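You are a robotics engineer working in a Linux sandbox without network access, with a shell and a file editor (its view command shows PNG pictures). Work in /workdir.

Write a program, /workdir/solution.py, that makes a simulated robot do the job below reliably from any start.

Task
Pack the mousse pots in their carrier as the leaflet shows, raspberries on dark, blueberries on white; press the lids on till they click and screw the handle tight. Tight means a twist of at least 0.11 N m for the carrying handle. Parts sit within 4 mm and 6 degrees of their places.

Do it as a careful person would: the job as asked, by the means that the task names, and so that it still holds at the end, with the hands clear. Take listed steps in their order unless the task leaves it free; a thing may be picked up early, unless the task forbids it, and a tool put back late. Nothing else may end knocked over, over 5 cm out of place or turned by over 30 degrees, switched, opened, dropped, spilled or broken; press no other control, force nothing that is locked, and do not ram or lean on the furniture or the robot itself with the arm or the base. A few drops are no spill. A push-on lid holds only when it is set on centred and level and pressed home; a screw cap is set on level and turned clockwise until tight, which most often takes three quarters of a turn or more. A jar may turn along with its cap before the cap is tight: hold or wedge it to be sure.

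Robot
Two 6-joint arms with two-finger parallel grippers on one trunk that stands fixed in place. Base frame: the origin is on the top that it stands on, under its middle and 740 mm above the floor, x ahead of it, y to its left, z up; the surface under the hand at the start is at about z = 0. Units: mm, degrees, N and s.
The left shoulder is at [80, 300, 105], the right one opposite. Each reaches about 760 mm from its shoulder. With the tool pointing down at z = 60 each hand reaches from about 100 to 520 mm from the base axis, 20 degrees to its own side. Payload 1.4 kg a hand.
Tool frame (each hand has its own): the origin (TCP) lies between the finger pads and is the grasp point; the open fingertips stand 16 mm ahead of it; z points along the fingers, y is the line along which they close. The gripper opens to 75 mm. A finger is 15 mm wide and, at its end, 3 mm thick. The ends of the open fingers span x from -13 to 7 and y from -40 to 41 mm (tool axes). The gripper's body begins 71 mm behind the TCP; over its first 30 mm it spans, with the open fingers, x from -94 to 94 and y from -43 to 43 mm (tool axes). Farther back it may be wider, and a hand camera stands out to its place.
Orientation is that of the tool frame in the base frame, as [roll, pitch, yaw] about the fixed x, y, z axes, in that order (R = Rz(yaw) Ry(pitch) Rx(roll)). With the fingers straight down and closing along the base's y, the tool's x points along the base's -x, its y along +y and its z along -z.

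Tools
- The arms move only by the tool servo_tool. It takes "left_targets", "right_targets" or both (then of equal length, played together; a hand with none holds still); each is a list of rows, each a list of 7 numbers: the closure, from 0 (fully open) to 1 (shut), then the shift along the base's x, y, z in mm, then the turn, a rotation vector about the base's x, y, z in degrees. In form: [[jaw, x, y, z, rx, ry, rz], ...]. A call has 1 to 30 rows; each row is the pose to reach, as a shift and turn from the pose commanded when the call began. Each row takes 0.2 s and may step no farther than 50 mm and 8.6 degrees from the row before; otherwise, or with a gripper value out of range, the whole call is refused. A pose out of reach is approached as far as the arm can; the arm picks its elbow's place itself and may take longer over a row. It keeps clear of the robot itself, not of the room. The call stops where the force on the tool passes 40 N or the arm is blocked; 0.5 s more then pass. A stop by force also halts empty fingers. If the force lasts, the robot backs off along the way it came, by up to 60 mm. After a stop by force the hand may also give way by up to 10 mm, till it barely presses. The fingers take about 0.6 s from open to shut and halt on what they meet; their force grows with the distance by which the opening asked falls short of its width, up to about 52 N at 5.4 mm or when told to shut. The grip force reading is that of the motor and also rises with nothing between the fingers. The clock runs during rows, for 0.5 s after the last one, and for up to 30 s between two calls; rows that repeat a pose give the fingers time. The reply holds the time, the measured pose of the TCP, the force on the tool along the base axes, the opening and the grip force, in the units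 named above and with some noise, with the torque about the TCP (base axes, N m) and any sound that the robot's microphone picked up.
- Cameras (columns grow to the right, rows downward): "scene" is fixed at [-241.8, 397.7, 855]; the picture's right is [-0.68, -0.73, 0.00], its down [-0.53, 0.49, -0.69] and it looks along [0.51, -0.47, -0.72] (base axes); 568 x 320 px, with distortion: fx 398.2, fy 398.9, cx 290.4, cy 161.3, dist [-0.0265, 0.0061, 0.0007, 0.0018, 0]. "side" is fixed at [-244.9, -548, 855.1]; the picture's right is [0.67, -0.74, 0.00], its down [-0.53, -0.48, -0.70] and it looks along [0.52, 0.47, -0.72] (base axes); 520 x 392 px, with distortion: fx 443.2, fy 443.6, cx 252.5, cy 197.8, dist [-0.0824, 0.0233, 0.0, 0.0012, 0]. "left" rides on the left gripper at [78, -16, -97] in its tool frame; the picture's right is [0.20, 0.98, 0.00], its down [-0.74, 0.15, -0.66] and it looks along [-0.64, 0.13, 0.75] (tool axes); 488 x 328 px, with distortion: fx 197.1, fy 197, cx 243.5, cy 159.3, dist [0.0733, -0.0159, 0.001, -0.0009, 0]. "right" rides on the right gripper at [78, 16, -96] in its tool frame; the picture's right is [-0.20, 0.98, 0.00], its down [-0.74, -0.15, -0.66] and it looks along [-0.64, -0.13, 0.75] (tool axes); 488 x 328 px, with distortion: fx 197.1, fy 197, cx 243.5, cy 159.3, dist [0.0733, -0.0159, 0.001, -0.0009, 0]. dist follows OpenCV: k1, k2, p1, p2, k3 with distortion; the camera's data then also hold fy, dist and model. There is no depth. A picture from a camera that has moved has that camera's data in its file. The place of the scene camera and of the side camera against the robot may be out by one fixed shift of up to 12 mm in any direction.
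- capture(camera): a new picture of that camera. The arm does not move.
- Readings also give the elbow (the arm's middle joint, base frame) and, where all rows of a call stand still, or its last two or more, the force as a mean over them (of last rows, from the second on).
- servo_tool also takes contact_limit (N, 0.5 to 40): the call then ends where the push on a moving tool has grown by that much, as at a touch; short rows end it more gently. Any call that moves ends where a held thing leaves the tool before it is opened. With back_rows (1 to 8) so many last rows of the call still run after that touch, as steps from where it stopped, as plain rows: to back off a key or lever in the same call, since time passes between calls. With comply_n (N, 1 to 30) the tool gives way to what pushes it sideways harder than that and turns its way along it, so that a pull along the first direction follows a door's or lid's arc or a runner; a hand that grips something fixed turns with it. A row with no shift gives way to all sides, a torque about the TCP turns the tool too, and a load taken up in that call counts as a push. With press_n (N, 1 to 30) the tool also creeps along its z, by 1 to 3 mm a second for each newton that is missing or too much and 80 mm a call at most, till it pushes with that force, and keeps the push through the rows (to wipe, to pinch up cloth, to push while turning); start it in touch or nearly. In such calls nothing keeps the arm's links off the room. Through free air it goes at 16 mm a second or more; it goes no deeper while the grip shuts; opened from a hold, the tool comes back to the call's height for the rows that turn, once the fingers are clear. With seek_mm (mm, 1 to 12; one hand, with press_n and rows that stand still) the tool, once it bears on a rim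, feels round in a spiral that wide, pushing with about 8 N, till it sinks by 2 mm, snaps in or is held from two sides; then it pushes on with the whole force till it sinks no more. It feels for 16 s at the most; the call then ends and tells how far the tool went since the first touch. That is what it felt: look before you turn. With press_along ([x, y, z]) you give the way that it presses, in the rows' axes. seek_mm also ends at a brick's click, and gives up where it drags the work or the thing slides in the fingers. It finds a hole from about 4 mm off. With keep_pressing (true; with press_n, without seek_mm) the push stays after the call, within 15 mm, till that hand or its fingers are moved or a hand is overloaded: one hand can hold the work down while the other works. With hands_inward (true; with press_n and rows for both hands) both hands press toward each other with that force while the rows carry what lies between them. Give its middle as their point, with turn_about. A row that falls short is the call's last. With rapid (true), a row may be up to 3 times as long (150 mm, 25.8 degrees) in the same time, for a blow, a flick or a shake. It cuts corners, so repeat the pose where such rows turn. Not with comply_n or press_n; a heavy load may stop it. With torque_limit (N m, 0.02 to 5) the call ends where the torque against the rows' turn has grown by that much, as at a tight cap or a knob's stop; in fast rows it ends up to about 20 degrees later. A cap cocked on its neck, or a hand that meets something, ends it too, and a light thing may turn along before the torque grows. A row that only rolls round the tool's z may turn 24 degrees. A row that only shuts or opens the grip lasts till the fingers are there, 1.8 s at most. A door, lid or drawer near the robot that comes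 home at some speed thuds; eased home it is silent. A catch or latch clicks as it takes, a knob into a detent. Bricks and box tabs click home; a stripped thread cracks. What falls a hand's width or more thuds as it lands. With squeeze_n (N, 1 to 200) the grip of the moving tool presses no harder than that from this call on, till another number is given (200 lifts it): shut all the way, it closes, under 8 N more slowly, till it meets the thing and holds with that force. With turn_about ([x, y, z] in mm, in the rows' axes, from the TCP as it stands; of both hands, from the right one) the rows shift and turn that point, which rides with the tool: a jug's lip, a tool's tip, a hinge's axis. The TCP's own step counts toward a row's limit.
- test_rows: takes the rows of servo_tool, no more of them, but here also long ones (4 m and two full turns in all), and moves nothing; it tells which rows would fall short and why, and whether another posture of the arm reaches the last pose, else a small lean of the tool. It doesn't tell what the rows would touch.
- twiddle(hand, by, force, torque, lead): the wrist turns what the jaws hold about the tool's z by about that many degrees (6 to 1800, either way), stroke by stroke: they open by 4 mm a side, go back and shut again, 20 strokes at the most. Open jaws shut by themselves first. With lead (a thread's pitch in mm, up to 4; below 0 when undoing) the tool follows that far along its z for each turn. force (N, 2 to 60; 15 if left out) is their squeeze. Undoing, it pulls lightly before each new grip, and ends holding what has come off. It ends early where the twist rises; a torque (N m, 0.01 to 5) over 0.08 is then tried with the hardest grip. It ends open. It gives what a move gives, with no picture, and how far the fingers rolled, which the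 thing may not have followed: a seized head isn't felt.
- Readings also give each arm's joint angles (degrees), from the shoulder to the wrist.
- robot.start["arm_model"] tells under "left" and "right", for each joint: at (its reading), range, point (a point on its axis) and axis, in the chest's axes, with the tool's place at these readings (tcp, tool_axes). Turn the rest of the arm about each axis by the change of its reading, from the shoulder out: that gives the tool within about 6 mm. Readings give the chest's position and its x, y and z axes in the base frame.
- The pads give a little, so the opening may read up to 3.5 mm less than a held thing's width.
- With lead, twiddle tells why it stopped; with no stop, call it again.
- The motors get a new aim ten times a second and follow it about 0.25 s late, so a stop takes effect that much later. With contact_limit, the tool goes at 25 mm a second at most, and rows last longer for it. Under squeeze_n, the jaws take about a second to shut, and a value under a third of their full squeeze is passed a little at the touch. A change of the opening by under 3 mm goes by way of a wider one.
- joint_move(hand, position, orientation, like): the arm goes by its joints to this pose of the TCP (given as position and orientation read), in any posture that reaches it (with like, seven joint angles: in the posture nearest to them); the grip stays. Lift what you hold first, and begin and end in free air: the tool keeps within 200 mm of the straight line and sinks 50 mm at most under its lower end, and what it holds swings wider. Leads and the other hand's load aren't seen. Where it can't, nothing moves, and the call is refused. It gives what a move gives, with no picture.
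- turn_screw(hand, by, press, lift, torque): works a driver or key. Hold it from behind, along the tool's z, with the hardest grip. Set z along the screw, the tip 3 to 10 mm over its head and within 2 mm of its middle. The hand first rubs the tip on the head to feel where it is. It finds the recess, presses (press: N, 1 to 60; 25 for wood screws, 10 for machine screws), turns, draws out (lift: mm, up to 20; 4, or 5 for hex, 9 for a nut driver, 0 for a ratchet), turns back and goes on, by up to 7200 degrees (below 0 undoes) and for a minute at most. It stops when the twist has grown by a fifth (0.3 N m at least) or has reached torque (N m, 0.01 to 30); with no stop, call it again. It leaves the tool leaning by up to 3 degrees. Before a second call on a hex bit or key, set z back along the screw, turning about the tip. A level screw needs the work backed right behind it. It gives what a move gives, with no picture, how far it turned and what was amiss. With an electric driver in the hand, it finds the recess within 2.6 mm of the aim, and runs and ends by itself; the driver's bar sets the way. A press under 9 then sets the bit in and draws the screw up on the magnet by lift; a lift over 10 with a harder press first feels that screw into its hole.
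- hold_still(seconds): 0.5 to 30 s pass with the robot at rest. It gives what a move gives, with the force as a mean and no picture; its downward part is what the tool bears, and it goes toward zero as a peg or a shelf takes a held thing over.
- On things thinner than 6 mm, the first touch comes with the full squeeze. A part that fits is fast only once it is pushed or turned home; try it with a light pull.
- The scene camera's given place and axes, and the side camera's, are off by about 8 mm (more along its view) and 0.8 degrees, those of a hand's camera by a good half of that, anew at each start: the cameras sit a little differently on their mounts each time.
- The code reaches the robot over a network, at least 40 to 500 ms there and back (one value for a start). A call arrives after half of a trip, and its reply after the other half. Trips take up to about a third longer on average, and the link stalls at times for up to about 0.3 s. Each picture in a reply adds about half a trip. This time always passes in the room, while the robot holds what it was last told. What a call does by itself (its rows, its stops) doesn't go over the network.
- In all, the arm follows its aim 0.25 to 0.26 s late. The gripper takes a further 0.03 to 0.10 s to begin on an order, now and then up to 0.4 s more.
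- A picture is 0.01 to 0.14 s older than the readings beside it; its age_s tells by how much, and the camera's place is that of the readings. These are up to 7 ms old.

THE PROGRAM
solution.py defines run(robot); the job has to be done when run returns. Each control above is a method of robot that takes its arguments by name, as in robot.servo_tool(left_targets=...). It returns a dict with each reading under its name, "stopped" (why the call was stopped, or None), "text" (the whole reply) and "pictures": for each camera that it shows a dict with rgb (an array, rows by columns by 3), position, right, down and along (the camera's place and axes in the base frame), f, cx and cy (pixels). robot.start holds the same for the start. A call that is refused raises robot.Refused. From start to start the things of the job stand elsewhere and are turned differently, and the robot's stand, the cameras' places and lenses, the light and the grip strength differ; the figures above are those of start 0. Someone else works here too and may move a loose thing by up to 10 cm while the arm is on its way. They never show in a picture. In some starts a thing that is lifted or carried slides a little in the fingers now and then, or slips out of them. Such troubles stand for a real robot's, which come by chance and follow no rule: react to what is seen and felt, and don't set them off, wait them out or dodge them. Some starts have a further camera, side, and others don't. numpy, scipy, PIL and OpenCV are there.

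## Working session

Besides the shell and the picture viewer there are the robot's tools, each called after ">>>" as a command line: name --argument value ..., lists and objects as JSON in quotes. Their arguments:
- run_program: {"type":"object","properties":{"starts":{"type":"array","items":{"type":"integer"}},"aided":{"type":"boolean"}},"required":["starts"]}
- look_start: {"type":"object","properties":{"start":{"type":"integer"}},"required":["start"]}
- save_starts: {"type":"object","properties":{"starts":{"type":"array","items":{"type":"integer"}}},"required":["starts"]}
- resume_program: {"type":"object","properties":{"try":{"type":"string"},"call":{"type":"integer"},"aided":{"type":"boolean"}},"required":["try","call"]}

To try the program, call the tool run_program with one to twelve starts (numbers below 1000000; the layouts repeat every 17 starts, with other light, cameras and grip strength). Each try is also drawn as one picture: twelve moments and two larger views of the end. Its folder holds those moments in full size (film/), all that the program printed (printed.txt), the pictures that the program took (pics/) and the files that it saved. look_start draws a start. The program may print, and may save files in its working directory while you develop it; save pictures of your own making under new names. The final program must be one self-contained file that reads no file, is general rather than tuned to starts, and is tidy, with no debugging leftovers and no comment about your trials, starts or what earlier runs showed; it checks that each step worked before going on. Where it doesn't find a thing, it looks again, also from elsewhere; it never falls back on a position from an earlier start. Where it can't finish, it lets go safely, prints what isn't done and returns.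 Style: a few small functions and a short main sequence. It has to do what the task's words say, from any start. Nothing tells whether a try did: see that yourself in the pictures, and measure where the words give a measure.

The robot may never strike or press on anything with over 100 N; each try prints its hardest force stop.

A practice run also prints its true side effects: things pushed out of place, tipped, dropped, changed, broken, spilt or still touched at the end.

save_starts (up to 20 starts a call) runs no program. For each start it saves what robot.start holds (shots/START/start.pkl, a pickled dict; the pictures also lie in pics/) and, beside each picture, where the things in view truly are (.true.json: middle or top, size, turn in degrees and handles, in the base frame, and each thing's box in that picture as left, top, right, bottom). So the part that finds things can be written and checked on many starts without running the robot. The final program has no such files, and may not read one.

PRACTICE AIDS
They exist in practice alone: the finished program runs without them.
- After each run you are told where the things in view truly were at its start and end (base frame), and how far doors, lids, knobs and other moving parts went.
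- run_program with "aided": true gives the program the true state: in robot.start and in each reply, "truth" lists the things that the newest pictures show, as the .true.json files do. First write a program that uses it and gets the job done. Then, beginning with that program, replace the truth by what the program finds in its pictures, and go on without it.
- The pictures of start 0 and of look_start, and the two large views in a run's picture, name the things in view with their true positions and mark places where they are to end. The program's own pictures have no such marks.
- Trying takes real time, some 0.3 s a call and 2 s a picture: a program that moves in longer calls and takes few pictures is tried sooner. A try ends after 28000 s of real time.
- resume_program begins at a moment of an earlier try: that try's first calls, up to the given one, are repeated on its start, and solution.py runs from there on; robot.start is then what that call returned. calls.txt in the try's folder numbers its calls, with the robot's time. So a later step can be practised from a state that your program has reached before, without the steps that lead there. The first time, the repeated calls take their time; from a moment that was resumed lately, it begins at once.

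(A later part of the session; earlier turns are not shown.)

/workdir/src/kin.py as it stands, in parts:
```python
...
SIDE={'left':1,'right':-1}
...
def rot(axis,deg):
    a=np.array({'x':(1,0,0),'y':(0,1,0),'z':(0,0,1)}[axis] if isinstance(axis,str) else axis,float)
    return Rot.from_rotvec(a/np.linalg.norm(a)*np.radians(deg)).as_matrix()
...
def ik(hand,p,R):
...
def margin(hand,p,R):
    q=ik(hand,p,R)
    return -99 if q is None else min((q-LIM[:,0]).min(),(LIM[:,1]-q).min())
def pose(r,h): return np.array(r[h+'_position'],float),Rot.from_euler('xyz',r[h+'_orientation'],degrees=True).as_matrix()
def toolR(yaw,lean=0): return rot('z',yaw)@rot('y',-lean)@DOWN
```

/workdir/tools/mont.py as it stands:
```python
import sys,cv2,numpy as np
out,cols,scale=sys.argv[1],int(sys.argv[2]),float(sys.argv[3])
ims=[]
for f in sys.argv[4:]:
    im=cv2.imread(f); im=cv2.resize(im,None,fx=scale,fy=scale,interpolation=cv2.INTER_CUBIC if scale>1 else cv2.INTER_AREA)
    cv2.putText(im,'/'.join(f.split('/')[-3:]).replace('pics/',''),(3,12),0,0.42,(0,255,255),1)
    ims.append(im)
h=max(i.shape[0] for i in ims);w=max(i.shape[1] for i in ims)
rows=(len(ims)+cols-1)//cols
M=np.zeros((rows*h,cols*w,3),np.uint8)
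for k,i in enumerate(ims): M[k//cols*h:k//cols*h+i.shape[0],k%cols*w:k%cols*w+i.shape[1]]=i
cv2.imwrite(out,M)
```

>>> run_program --starts '[12]' --aided true

```text
start 12: the program ran to its end; ended at 30 s after 31 calls; force stops 0; side effects: none; picture: runs/003_start12/film.png
truly, at the start (base frame, mm): pot carrier middle [333.0, -60.0, 33.0], turned -90.0 degrees; dark mousse pot middle [274.0, 294.0, 44.0], turned -45.0 degrees; raspberry middle [161.0, 110.0, 10.0], turned 22.0 degrees; white mousse pot middle [494.0, 14.0, 44.0], turned -54.0 degrees; blueberry middle [202.0, 328.0, 9.0], turned -114.0 degrees; white mousse pot middle [199.0, -16.0, 44.0], turned 159.0 degrees; blueberry middle [455.0, 287.0, 24.0], turned -21.0 degrees; dark mousse pot middle [379.0, 244.0, 44.0], turned 112.0 degrees; raspberry middle [180.0, 206.0, 10.0], turned 27.0 degrees; dome lid middle [316.0, -229.0, 31.0], turned 116.0 degrees; dome lid middle [455.0, -402.0, 31.0], turned 110.0 degrees; dome lid middle [234.0, -204.0, 31.0], turned 95.0 degrees; dome lid middle [250.0, -361.0, 31.0], turned -176.0 degrees; carrying handle middle [508.0, -334.0, 72.0], turned 178.0 degrees; maple board middle [353.0, -60.0, 8.0], turned -90.0 degrees; mousse pot leaflet middle [648.0, -53.0, 133.0], turned -91.0 degrees
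truly, at the end (base frame, mm): pot carrier middle [333.0, -60.0, 33.0], turned -90.0 degrees; dark mousse pot middle [274.0, 294.0, 44.0], turned -45.0 degrees; raspberry middle [161.0, 110.0, 10.0], turned 22.0 degrees; white mousse pot middle [494.0, 14.0, 44.0], turned -54.0 degrees; blueberry middle [202.0, 328.0, 9.0], turned -114.0 degrees; white mousse pot middle [199.0, -16.0, 44.0], turned 159.0 degrees; dark mousse pot middle [379.0, 244.0, 44.0], turned 112.0 degrees; raspberry middle [180.0, 206.0, 10.0], turned 27.0 degrees; dome lid middle [316.0, -229.0, 31.0], turned 116.0 degrees; dome lid middle [455.0, -402.0, 31.0], turned 110.0 degrees; dome lid middle [234.0, -204.0, 31.0], turned 95.0 degrees; dome lid middle [250.0, -361.0, 31.0], turned -176.0 degrees; carrying handle middle [508.0, -334.0, 72.0], turned 178.0 degrees; maple board middle [353.0, -60.0, 8.0], turned -90.0 degrees; mousse pot leaflet middle [648.0, -53.0, 133.0], turned -91.0 degrees
ition', 'left_orientation', 'left_ft_force', 'left_torque', 'left_grip_width', 'left_gripper_force', 'left_joint angles', 'left_elbow', 'right_position', 'right_orientation', 'right_ft_force', 'right_torque', 'right_grip_width', 'right_gripper_force', 'right_joint angles', 'right_elbow', "left joints allow a turn about the tool's z of", 'chest position', 'chest axes', 'truth', 'pictures'])
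right [ 380 -296  200] err [ 0.4 -1.5 -1.6] [ 0.1  0.4 -0.1] F [1.5, -0.1, 1.2] w 75.0 None t 2.9 real 0.7 []
taken dict_keys(['stopped', 'text', 'taken', 'truth', 'pictures']) 0.4610567092895508
[{'name': 'pot carrier', 'centre': [333.0, -60.0, 33.0], 'size': [176.0, 176.0, 36.0], 'yaw': -90.0, 'tilt': 0, 'foot_top_z': [15.0, 51.0]}, {'name': 'dark mousse pot', 'centre': [274.0, 294.0, 44.0], 'size': [53.0, 53.0, 58.0], 'yaw': -45.0, 'tilt': 0, 'foot_top_z': [15.0, 73.0]}]
right [ 400 -150  240] err [-2.3 -1.3  1.1] [ 0.1  0.2 -0. ] F [-0.3, -0.6, 0.1] w 75.0 None t 4.8 real 0.9 []
right [480 -70 220] err [ 0.1 -1.6  2. ] [ 0.5 -0.4  0.2] F [-0.9, -1.2, -0.8] w 75.0 None t 6.1 real 0.7 []
right [ 520 -150  150] err [ 0.2  0.6 -5.5] [-0.4  0.4 -0.1] F [1.6, 1.0, 0.9] w 75.0 None t 7.6 real 0.7 []
right [450 -70 300] err [ 2.7  1.6 -7.2] [-0.4  0.6  0.4] F [-0.1, 0.1, -1.5] w 75.0 None t 9.6 real 0.9 []
right [540 -70 280] err [-1.   1.   3.2] [ 0.1 -0.5 -0.3] F [-2.3, -1.1, -1.8] w 75.0 None t 11.2 real 0.7 []
right [ 540 -150  180] err [ 1.2  2.2 -6.7] [-0.3  0.6 -0.3] F [0.7, -0.2, 0.3] w 75.0 None t 12.9 real 0.7 []
right [ 400 -150  240] err [ 2.9 -0.8 -7. ] [-0.8  0.5 -0. ] F [1.8, -0.8, -0.2] w 75.0 None t 14.7 real 0.9 []
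right [333 -60 130] err [ 0.2 -2.7  2.8] [-0.  -0.4 -0.6] F [-1.9, -1.5, -1.0] w 75.0 None t 16.5 real 0.8 []
right [ 250 -361   90] err [-0.5 -1.8  1.2] [-0.4  0.2 -0.1] F [1.1, 0.6, -0.3] w 75.0 None t 19.3 real 1.2 []
right [ 250 -361   70] err [ 0.3 -1.7  2.2] [-0.3  2.6 -0.3] F [0.5, 0.1, 0.2] w 75.0 None t 20.9 real 0.7 []
right [ 440 -334  120] err [-6.7 -0.4  0.4] [0.2 2.7 0. ] F [-1.4, 0.3, 0.0] w 75.0 None t 23.0 real 0.9 []
left [274 294 110] err [ 0.2  1.2 -0.3] [-0.1  0.  -0.2] F [0.9, 0.8, 0.2] w 75.0 None t 24.6 real 0.7 []
left [274 294 100] err [0.7 0.  1.8] [-0.  -0.1 -0.2] F [0.7, 0.9, 0.8] w 75.0 None t 26.3 real 0.9 []
left [300 100 100] err [-1.8  1.4 -1.9] [0.2 0.7 0.2] F [-0.4, 0.7, -0.5] w 75.0 None t 28.4 real 1.0 []
left [420  50  60] err [-3.8  2.2 -1.8] [0.4 0.6 0.2] F [-1.2, 1.0, -0.1] w 75.0 None t 30.0 real 1.0 []
```

```bash
cd /workdir; ls runs/003_start12 runs/003_start12/*/; head -24 runs/003_start12/printed.txt | cut -c1-200; cd runs/003_start12; ls pics/*right.png; python3 ../../tools/mont.py ../../v/a.png 2 2 $(ls pics/*right.png | sed -n 2,7p); python3 -c "
import cv2;cv2.imwrite('../../v/a.png',cv2.imread('../../v/a.png')[::-1,::-1])"
```

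```text
runs/003_start12:
calls.txt
film
film.png
log.pkl
pics
printed.txt
solution.py

runs/003_start12/film/:
00_0s.png
01_6s.png
02_6s.png
03_11s.png
04_16s.png
05_16s.png
06_23s.png
07_23s.png
08_28s.png
09_30s.png
10_30s.png
11_30s.png

runs/003_start12/pics/:
000_left.json
000_left.png
000_right.json
000_right.png
000_scene.json
000_scene.png
000_side.json
000_side.png
003_left.json
003_left.png
007_right.json
007_right.png
009_right.json
009_right.png
011_right.json
011_right.png
014_right.json
014_right.png
016_right.json
016_right.png
020_right.json
020_right.png
022_right.json
022_right.png
024_right.json
024_right.png
027_right.json
027_right.png
029_left.json
029_left.png
031_left.json
031_left.png
035_left.json
035_left.png
036_scene.json
036_scene.png
left [380 296 200] err [ 0.3 -0.1 -2.8] [ 0.1  0.4 -0.1] F [-0.2, 0.6, -0.6] w 75.0 None t 1.4 real 0.7 []
time_s: 1.4
left_position: [380.3, 295.9, 197.2]
left_orientation: [179.9, 19.6, 179.9]
left_ft_force: [-0.2, 0.6, -0.6]
left_torque: [-0.04, 0.01, 0.03]
left_grip_width: 75.0
left_gripper_force: 0.1
left_joint angles: [0.8, 4.1, 0.0, 83.6, 72.7, 90.3, 0.6]
left_elbow: [98.9, 299.1, 367.9]
right_position: [396.9, -295.6, 120.8]
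right_orientation: [179.6, -1.8, -180.0]
right_ft_force: [0.1, 0.5, -0.6]
right_torque: [0.02, 0.0, 0.0]
right_grip_width: 75.0
right_gripper_force: 0.1
right_joint angles: [0.5, 26.3, 0.0, 73.4, 82.1, 89.6, 0.5]
right_elbow: [197.1, -298.8, 342.1]
left joints allow a turn about the tool's z of: [120.0, -120.0]
chest position: [0.1, 0.1, 105.0]
chest axes: [[1.0, 0.0, 0.0], [0.0, 1.0, 0.0], [0.0, 0.0, 1.0]]
dict_keys(['stopped', 'text', 'time_s', 'left_position', 'left_orientation', 'left_ft_force', 'left_torque', 'left_grip_width', 'left_gripper_force', 'left_joint angles', 'left_elbow', 'right_position
right [ 380 -296  200] err [ 0.4 -1.5 -1.6] [ 0.1  0.4 -0.1] F [1.5, -0.1, 1.2] w 75.0 None t 2.9 real 0.7 []
taken dict_keys(['stopped', 'text', 'taken', 'truth', 'pictures']) 0.4610567092895508
pics/000_right.png
pics/007_right.png
pics/009_right.png
pics/011_right.png
pics/014_right.png
pics/016_right.png
pics/020_right.png
pics/022_right.png
pics/024_right.png
pics/027_right.png
```

View /workdir/v/a.png

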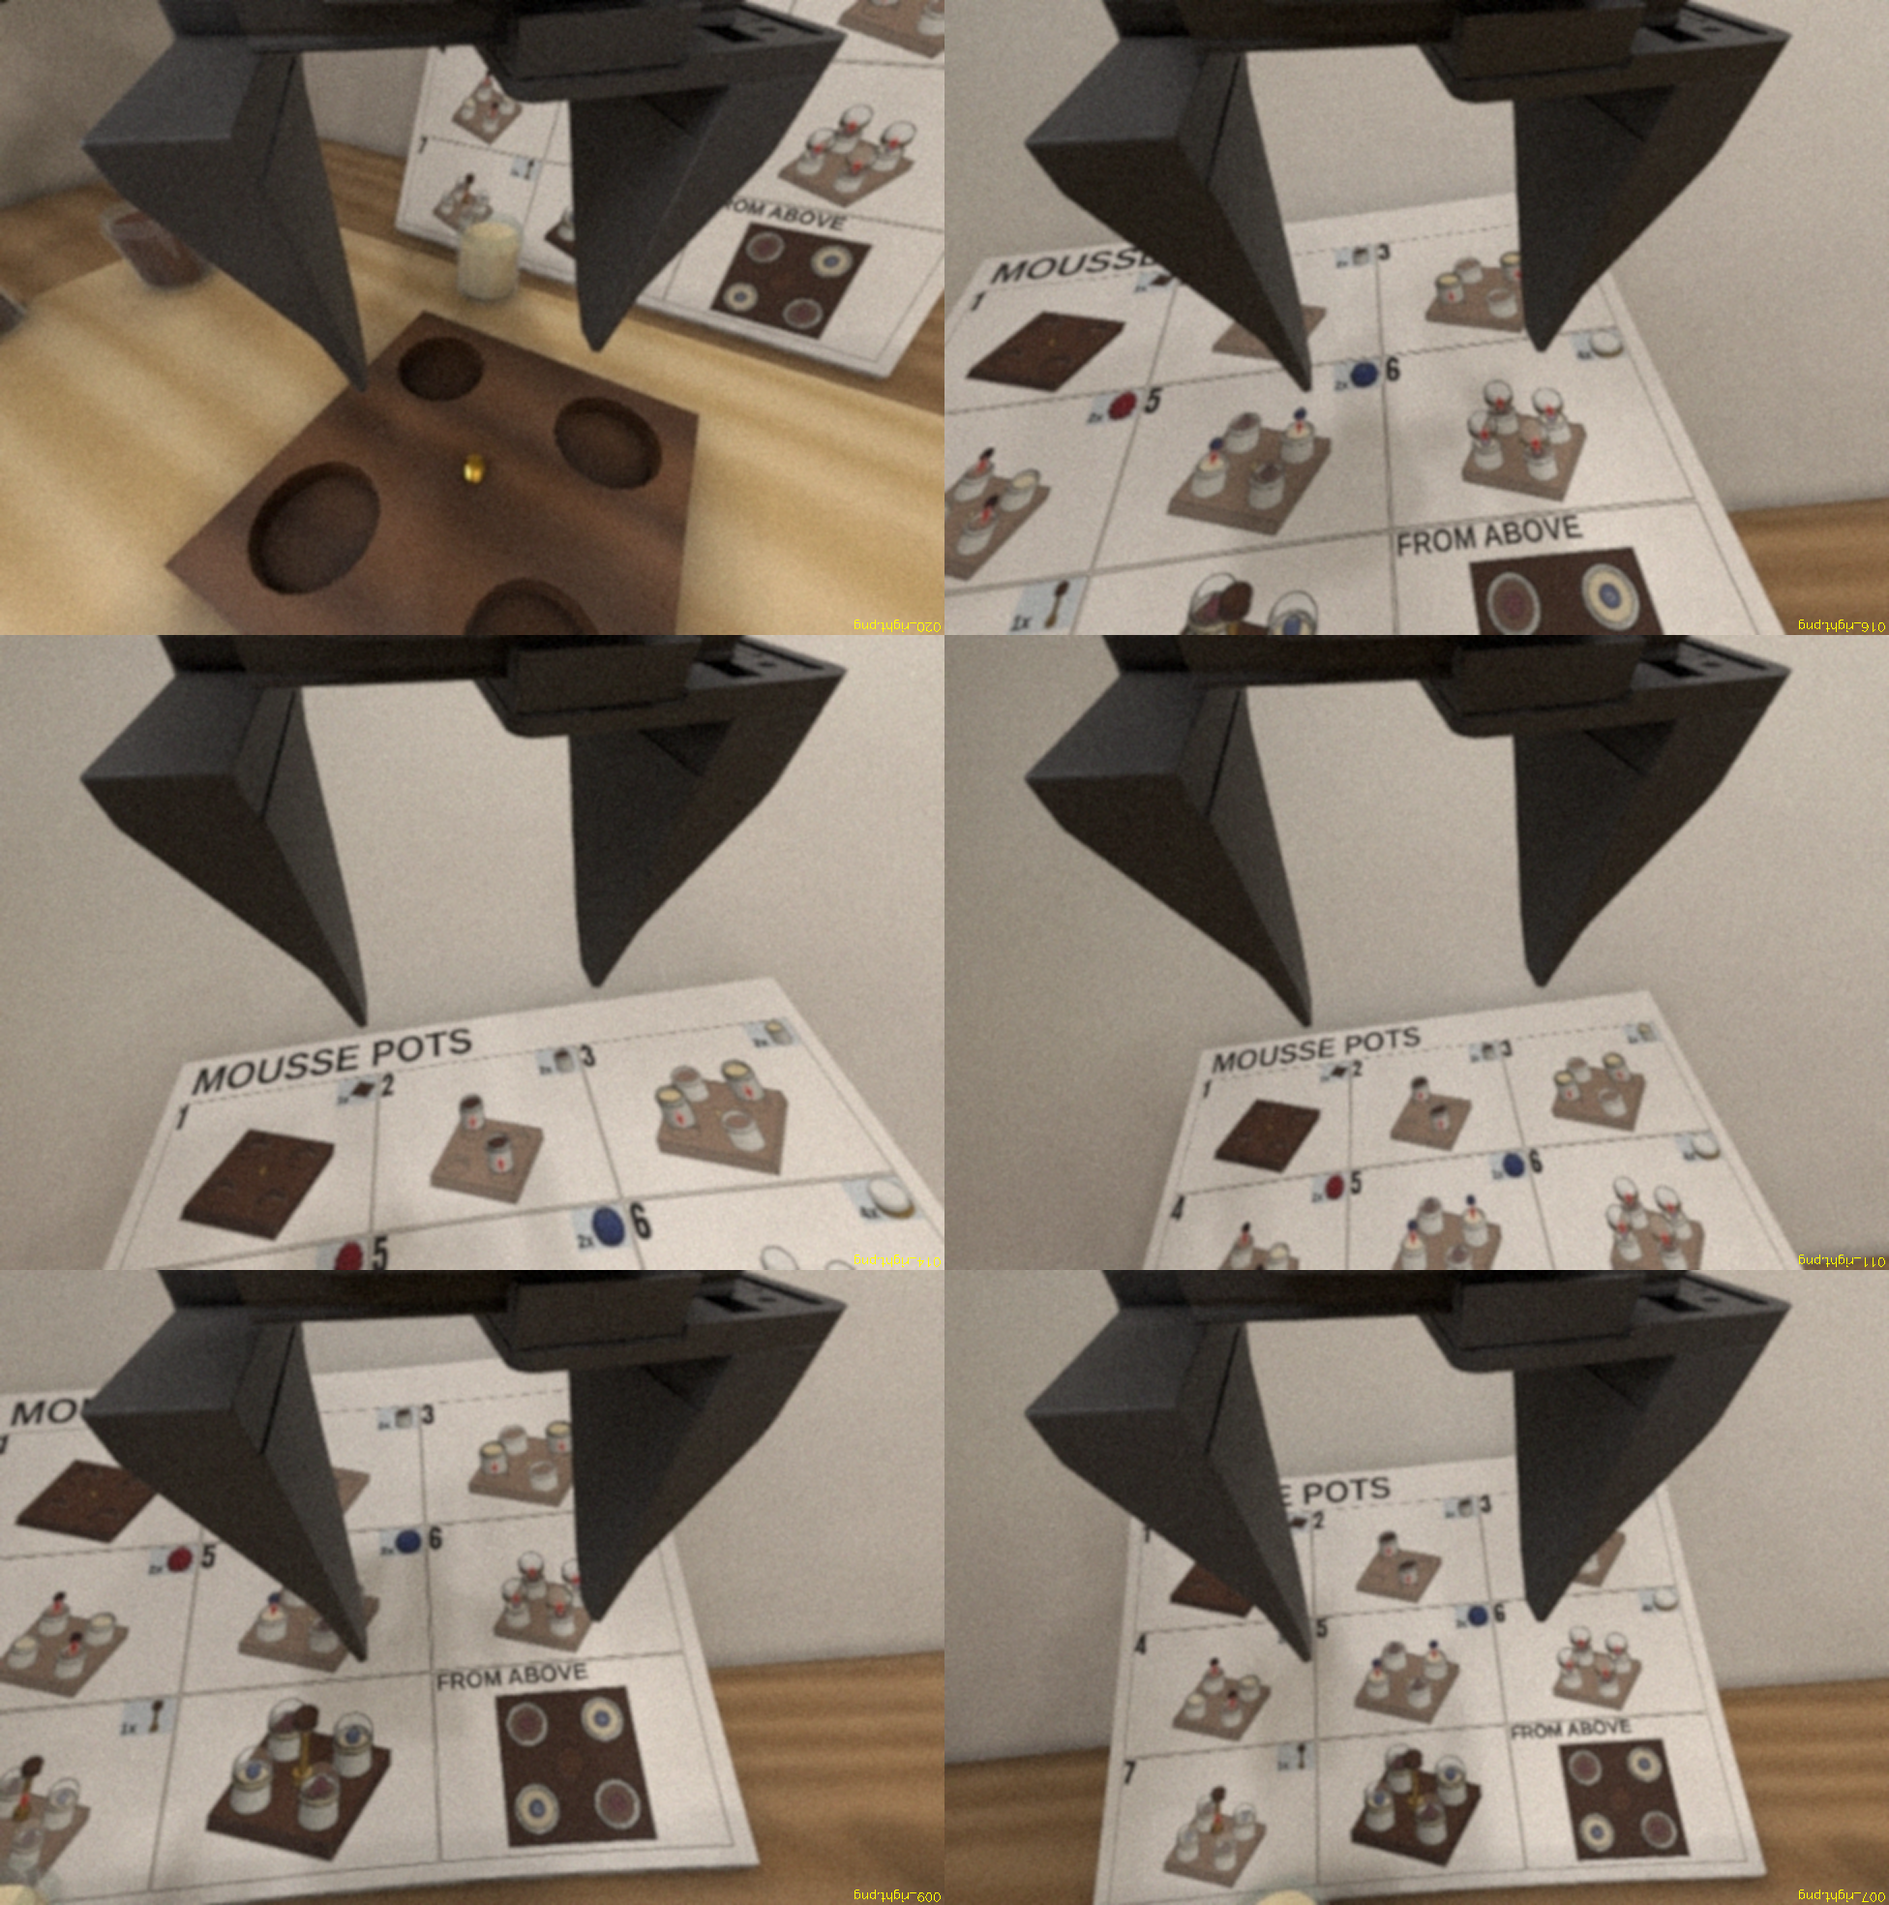

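```bash
cd /workdir; sed -i 's/im=cv2.imread(f); /im=cv2.imread(f); im=im[::-1,::-1] if f.endswith(("_left.png","_right.png")) else im; /' tools/mont.py; cd runs/003_start12;  python3 ../../tools/mont.py ../../v/a.png 2 1.8 pics/0{22,24,27}_right.png pics/0{29,31,35}_left.png; cd /workdir; python3 - <<'E'
import pickle,json,numpy as np,cv2
ims=[]
for s in range(18):
    d=pickle.load(open(f'shots/{s}/start.pkl','rb'))
    t=[t for t in json.load(open(f'shots/{s}/pics/000_scene.true.json'))['things'] if 'leaflet' in t['name']][0]
    for c in('scene','side'):
        if c not in d['pictures']: ims.append(ims[-1]*0); continue
        p=d['pictures'][c]
        u,v=np.meshgrid(np.linspace(-230,230,276),np.linspace(0.75,-0.08,156))
        X=np.stack([t['centre'][0]-96+v*130,t['centre'][1]-u,v*265],-1)-p['position']
        x=X@p['right']/(X@p['along']);y=X@p['down']/(X@p['along']);r=x*x+y*y;k=1+p['dist'][0]*r+p['dist'][1]*r*r
        ims.append(cv2.remap(p['rgb'][...,::-1],(x*k*p['f']+p['cx']).astype('f4'),(y*k*p['fy']+p['cy']).astype('f4'),cv2.INTER_CUBIC))
cv2.imwrite('v/b.png',np.vstack([np.hstack(ims[i:i+6]) for i in range(0,36,6)]))
E
```

```text
(no output)
```

View /workdir/v/a.png

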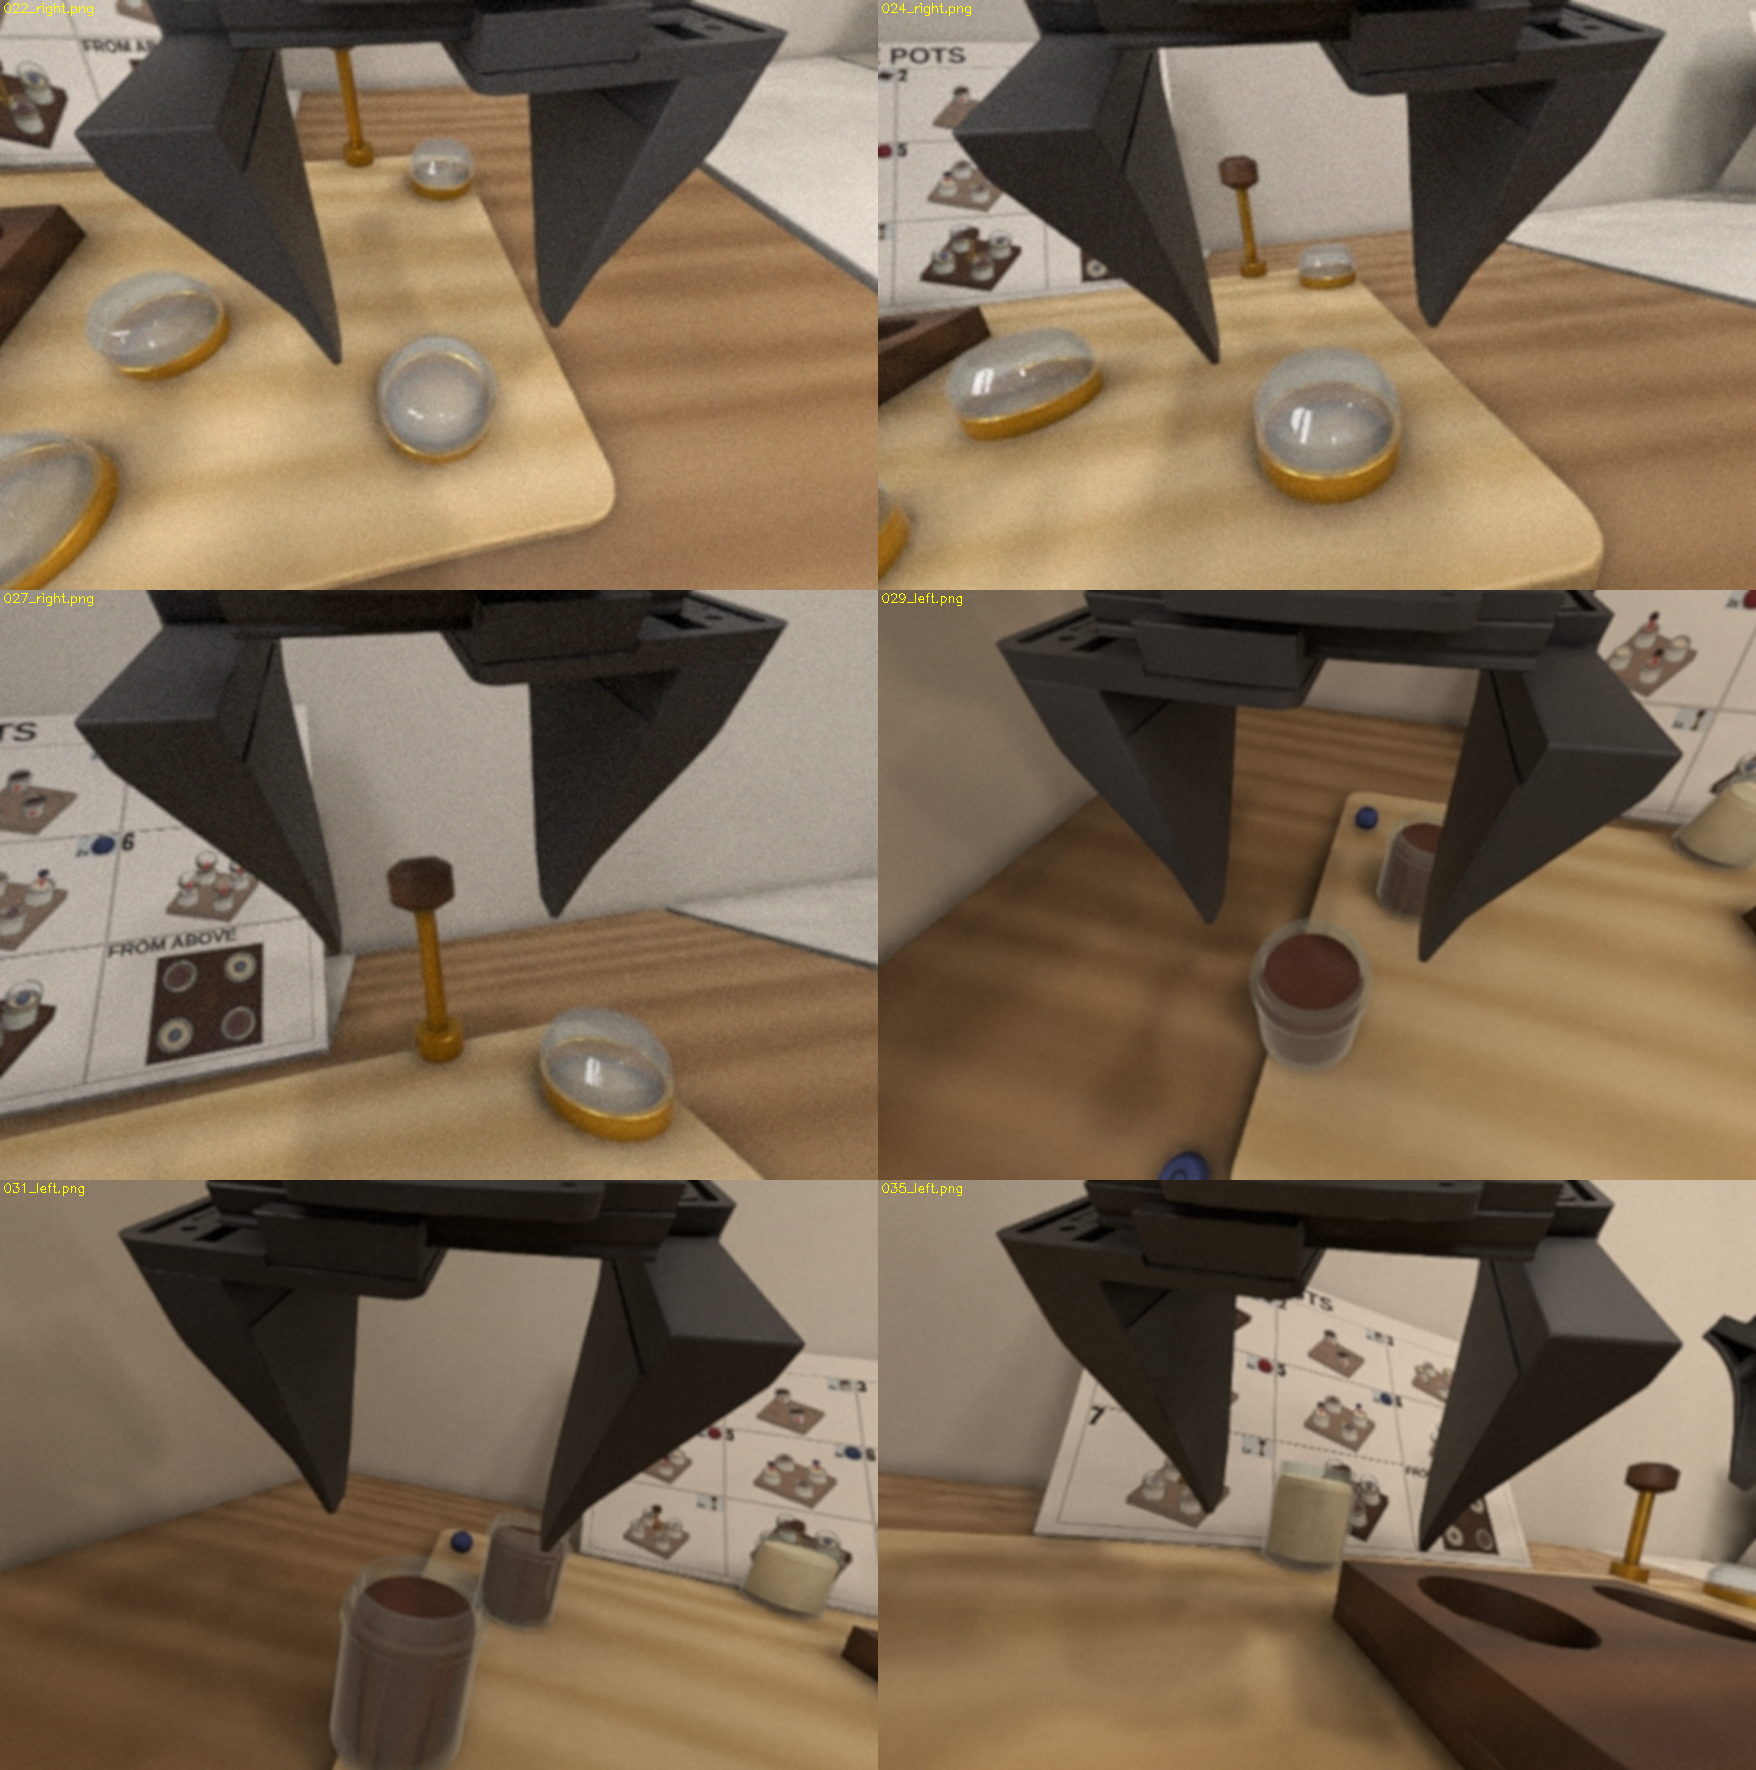

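View /workdir/v/b.png

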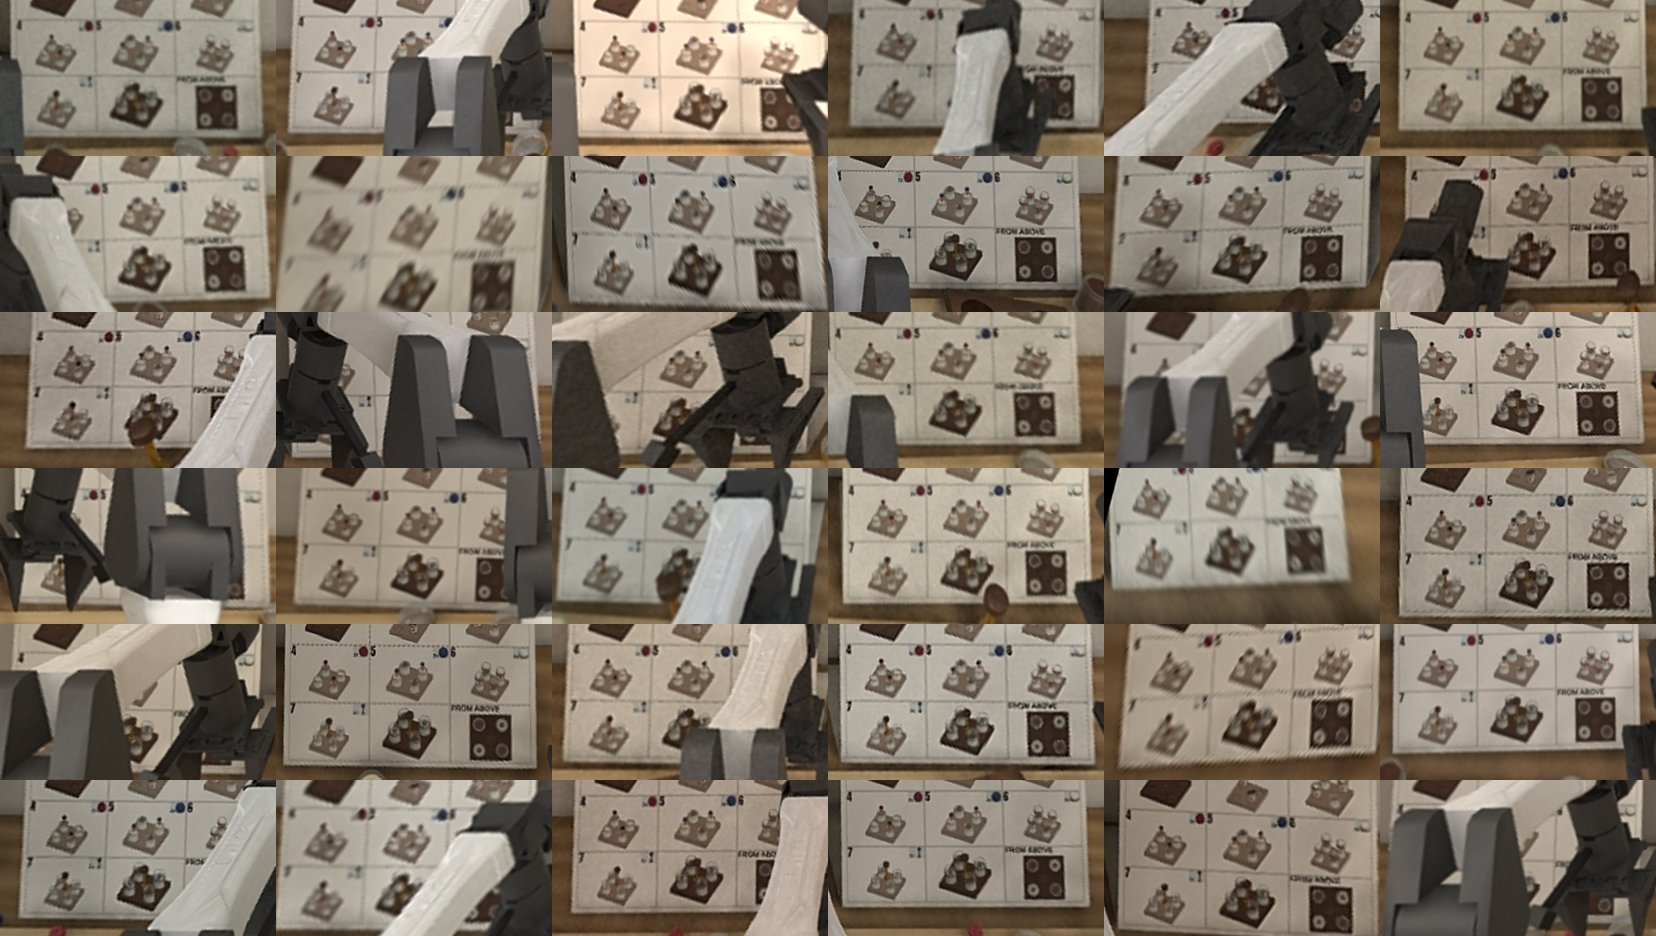

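View /workdir/runs/003_start12/film.png

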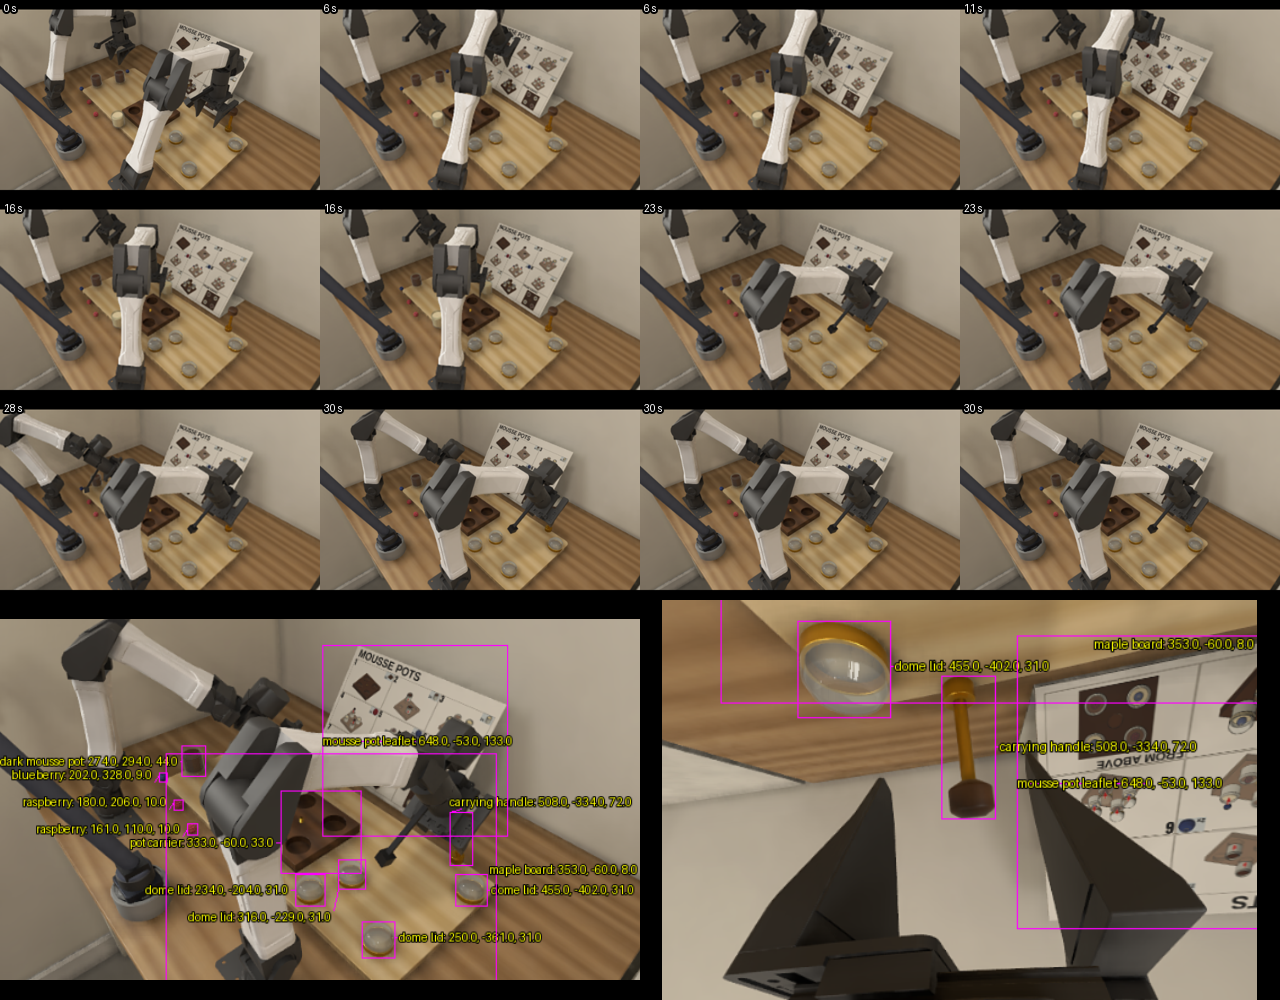

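```bash
cd /workdir; df -h . | tail -1; cat >> src/kin.py <<'E'
def fk(hand,q):
    A=rot('z',q[0]); a=np.radians([q[1],q[1]+q[2]-13.77,q[1]+q[2]+q[3]]); L=np.array([264,252.2,74])
    R=A@rot('y',q[1]+q[2]+q[3])@rot('x',-q[4])@rot('z',q[5])
    return np.array([60,300*SIDE[hand],105])+A@[20+L@np.sin(a),0,L@np.cos(a)]+R@[44,0,166.4],R
def bearing(hand,p): return np.degrees(np.arctan2(p[1]-300*SIDE[hand],p[0]-60))
def polar(hand,r,a,z): return np.array([60+r*np.cos(np.radians(a)),300*SIDE[hand]+r*np.sin(np.radians(a)),z])
E
cat > src/mv.py <<'E'
class Bot:
    def __init__(s,robot):
        s.r=robot; s.last=robot.start; s.jaw={'left':0.,'right':0.}; s.log=[]; s.shots=[]
        s.cmd={h:pose(s.last,h) for h in SIDE}
    def call(s,name,**k):
        r=getattr(s.r,name)(**k)
        if 'left_position' in r: s.last=r
        s.log.append((name,k,{a:b for a,b in r.items() if a not in('pictures','truth')},dict(s.cmd))); return r
    def shot(s,h,tag=''):
        r=s.r.capture(camera=h); p=r['pictures'][h]
        s.shots.append(dict(hand=h,tag=tag,cam={a:b for a,b in p.items() if a!='rgb'},truth=r.get('truth'),read={a:b for a,b in s.last.items() if a not in('pictures','truth','text')},cmd=s.cmd.get(h)))
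        return r
    def path(s,h,poses,jaw=None,hold=0,quiet=True,**k):
        if jaw is not None: s.jaw[h]=jaw
        poses=poses+poses[-1:]*hold
        for i in range(0,len(poses),30):
            p0,R0=s.cmd[h]; part=poses[i:i+30]
            rows=[[float(x) for x in(s.jaw[h],*(p-p0),*Rot.from_matrix(R@R0.T).as_rotvec(degrees=True))] for p,R in part]
            p,R=s.cmd[h]=part[-1]
            r=s.call('servo_tool',**{h+'_targets':rows},**k); pm,Rm=pose(r,h)
            if not quiet or r['stopped']: print(h,np.round(p),'err',(pm-p).round(1),Rot.from_matrix(Rm@R.T).as_rotvec(degrees=True).round(1),'F',r[h+'_ft_force'],'T',r[h+'_torque'],'w',r[h+'_grip_width'],r['stopped'],'t',r['time_s'])
            if r['stopped']: s.cmd[h]=(pm,Rm); break
        return r
    def go(s,h,p,R,v=30,w=7,**k):
        p0,R0=s.cmd[h]; d=np.array(p,float)-p0; rv=Rot.from_matrix(R@R0.T).as_rotvec(degrees=True)
        n=int(max(1,np.ceil(max(np.linalg.norm(d)/v,np.linalg.norm(rv)/w))))
        return s.path(h,[(p0+d*i/n,Rot.from_rotvec(rv*i/n,degrees=True).as_matrix()@R0) for i in range(1,n+1)],**k)
    def jgo(s,h,p,R,**k):
        q0=ik(h,*s.cmd[h]); q1=ik(h,p,R)
        for n in range(1,99):
            P=[fk(h,q0+(q1-q0)*i/n) for i in range(n+1)]
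            if all(np.linalg.norm(a[0]-b[0])<45 and Rot.from_matrix(a[1]@b[1].T).magnitude()<np.radians(8) for a,b in zip(P,P[1:])): break
        return s.path(h,P[1:],**k)
    def high(s,h,p,R,z=185):
        p=np.array([p[0],p[1],max(p[2],z)]); a=bearing(h,p)
        for l in range(0,70,3):
            R2=rot('z',a)@rot('y',-l)@rot('z',-a)@R
            if margin(h,p,R2)>2: return p,R2
    def travel(s,h,p,R,**k):
        s.go(h,*s.high(h,*s.cmd[h])); s.jgo(h,*s.high(h,p,R)); return s.go(h,p,R,**k)
    def save(s): pickle.dump((s.log,s.shots),open('log.pkl','wb'))
E
cat > src/e2.py <<'E'
def safe(h,p,R,T):
    if margin(h,p,R)<3: return False
    pts=np.array([[x,y,z] for x,y,z in[(0,40,16),(0,-40,16),(0,0,0),(78,16,-97),(78,-16,-97),(-20,60,-30),(-20,-60,-30)]+[(x,y,-71) for x in(0,-44,-87) for y in(-94,-47,0,47,94)]+[(-110,0,-170),(-110,0,-240)]])@R.T+p
    for t in T:
        c=t['centre']
        if 'leaflet' in t['name']:
            if any((abs(pts[:,1]-c[1])<240)&(pts[:,0]>c[0]-96-25+pts[:,2]*0.6)): return False
        elif 'board' not in t['name']:
            if any((np.hypot(*(pts[:,:2]-c[:2]).T)<t['size'][0]*0.7+35)&(pts[:,2]<t['foot_top_z'][1]+14)): return False
    return pts[:,1].max()<740 and pts[:,0].max()<700
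def run(robot):
    b=Bot(robot); T=robot.start['truth']; rng=np.random.default_rng(int(robot.start['pictures']['scene']['rgb'].sum())%99999)
    home={h:(polar(h,230,0,230),toolR(0,20)) for h in SIDE}
    for h in SIDE:
        b.go(h,*b.high(h,*b.cmd[h])); b.jgo(h,*home[h])
    for h in SIDE:
        sg=SIDE[h]
        b.jgo(h,polar(h,300,0,330),toolR(0,60),hold=1); b.shot(h,'f0')
        for j in(.5,.9): b.go(h,*b.cmd[h],jaw=j,hold=2); b.shot(h,'f')
        b.jaw[h]=0
        for r,a,z,l in[(190,50,185,8),(190,0,185,8),(190,-55,185,8),(340,-45,215,15),(340,-10,215,15),(340,25,215,15)]:
            b.jgo(h,polar(h,r,a*sg,z),toolR(a*sg,l),hold=1); b.shot(h,'survey')
        for t in sorted(T,key=lambda t:bearing(h,t['centre'])):
            c=np.array(t['centre']); n=t['name']
            if 'board' in n or 'leaflet' in n: continue
            if 'carrier' not in n and c[1]*sg<0: continue
            for k in range(7 if 'carrier' in n else 3 if t['tilt']>10 else 1):
                for tr in range(300):
                    a=bearing(h,c)+rng.uniform(-60,60); l=rng.uniform(0,30)
                    R=toolR(a,l); p=c+[0,0,t['foot_top_z'][1]-c[2]+38]
                    if 'carrier' in n:
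                        R=R@rot('x',rng.uniform(-15,15)); p=c+[0,0,rng.uniform(80,170)]+rot('z',a)@[rng.uniform(-90,30),rng.uniform(-40,40),0]
                    elif 'handle' in n: p=c+[0,0,75]-rot('z',a)@[75,0,0]
                    else: p=p-rot('z',a)@[rng.uniform(0,40),0,0]
                    if safe(h,p,R,T) and b.high(h,p,R) and safe(h,*b.high(h,p,R,190),T) is not None:
                        b.travel(h,p,R,hold=1); b.shot(h,(n,tuple(c))); break
        b.go(h,*b.high(h,*b.cmd[h])); b.jgo(h,*home[h])
    b.shot('scene'); b.save()
E
cat src/kin.py src/mv.py src/e2.py > solution.py
```

```text
/dev/vda        252G  1.5G   80G   2% /
```

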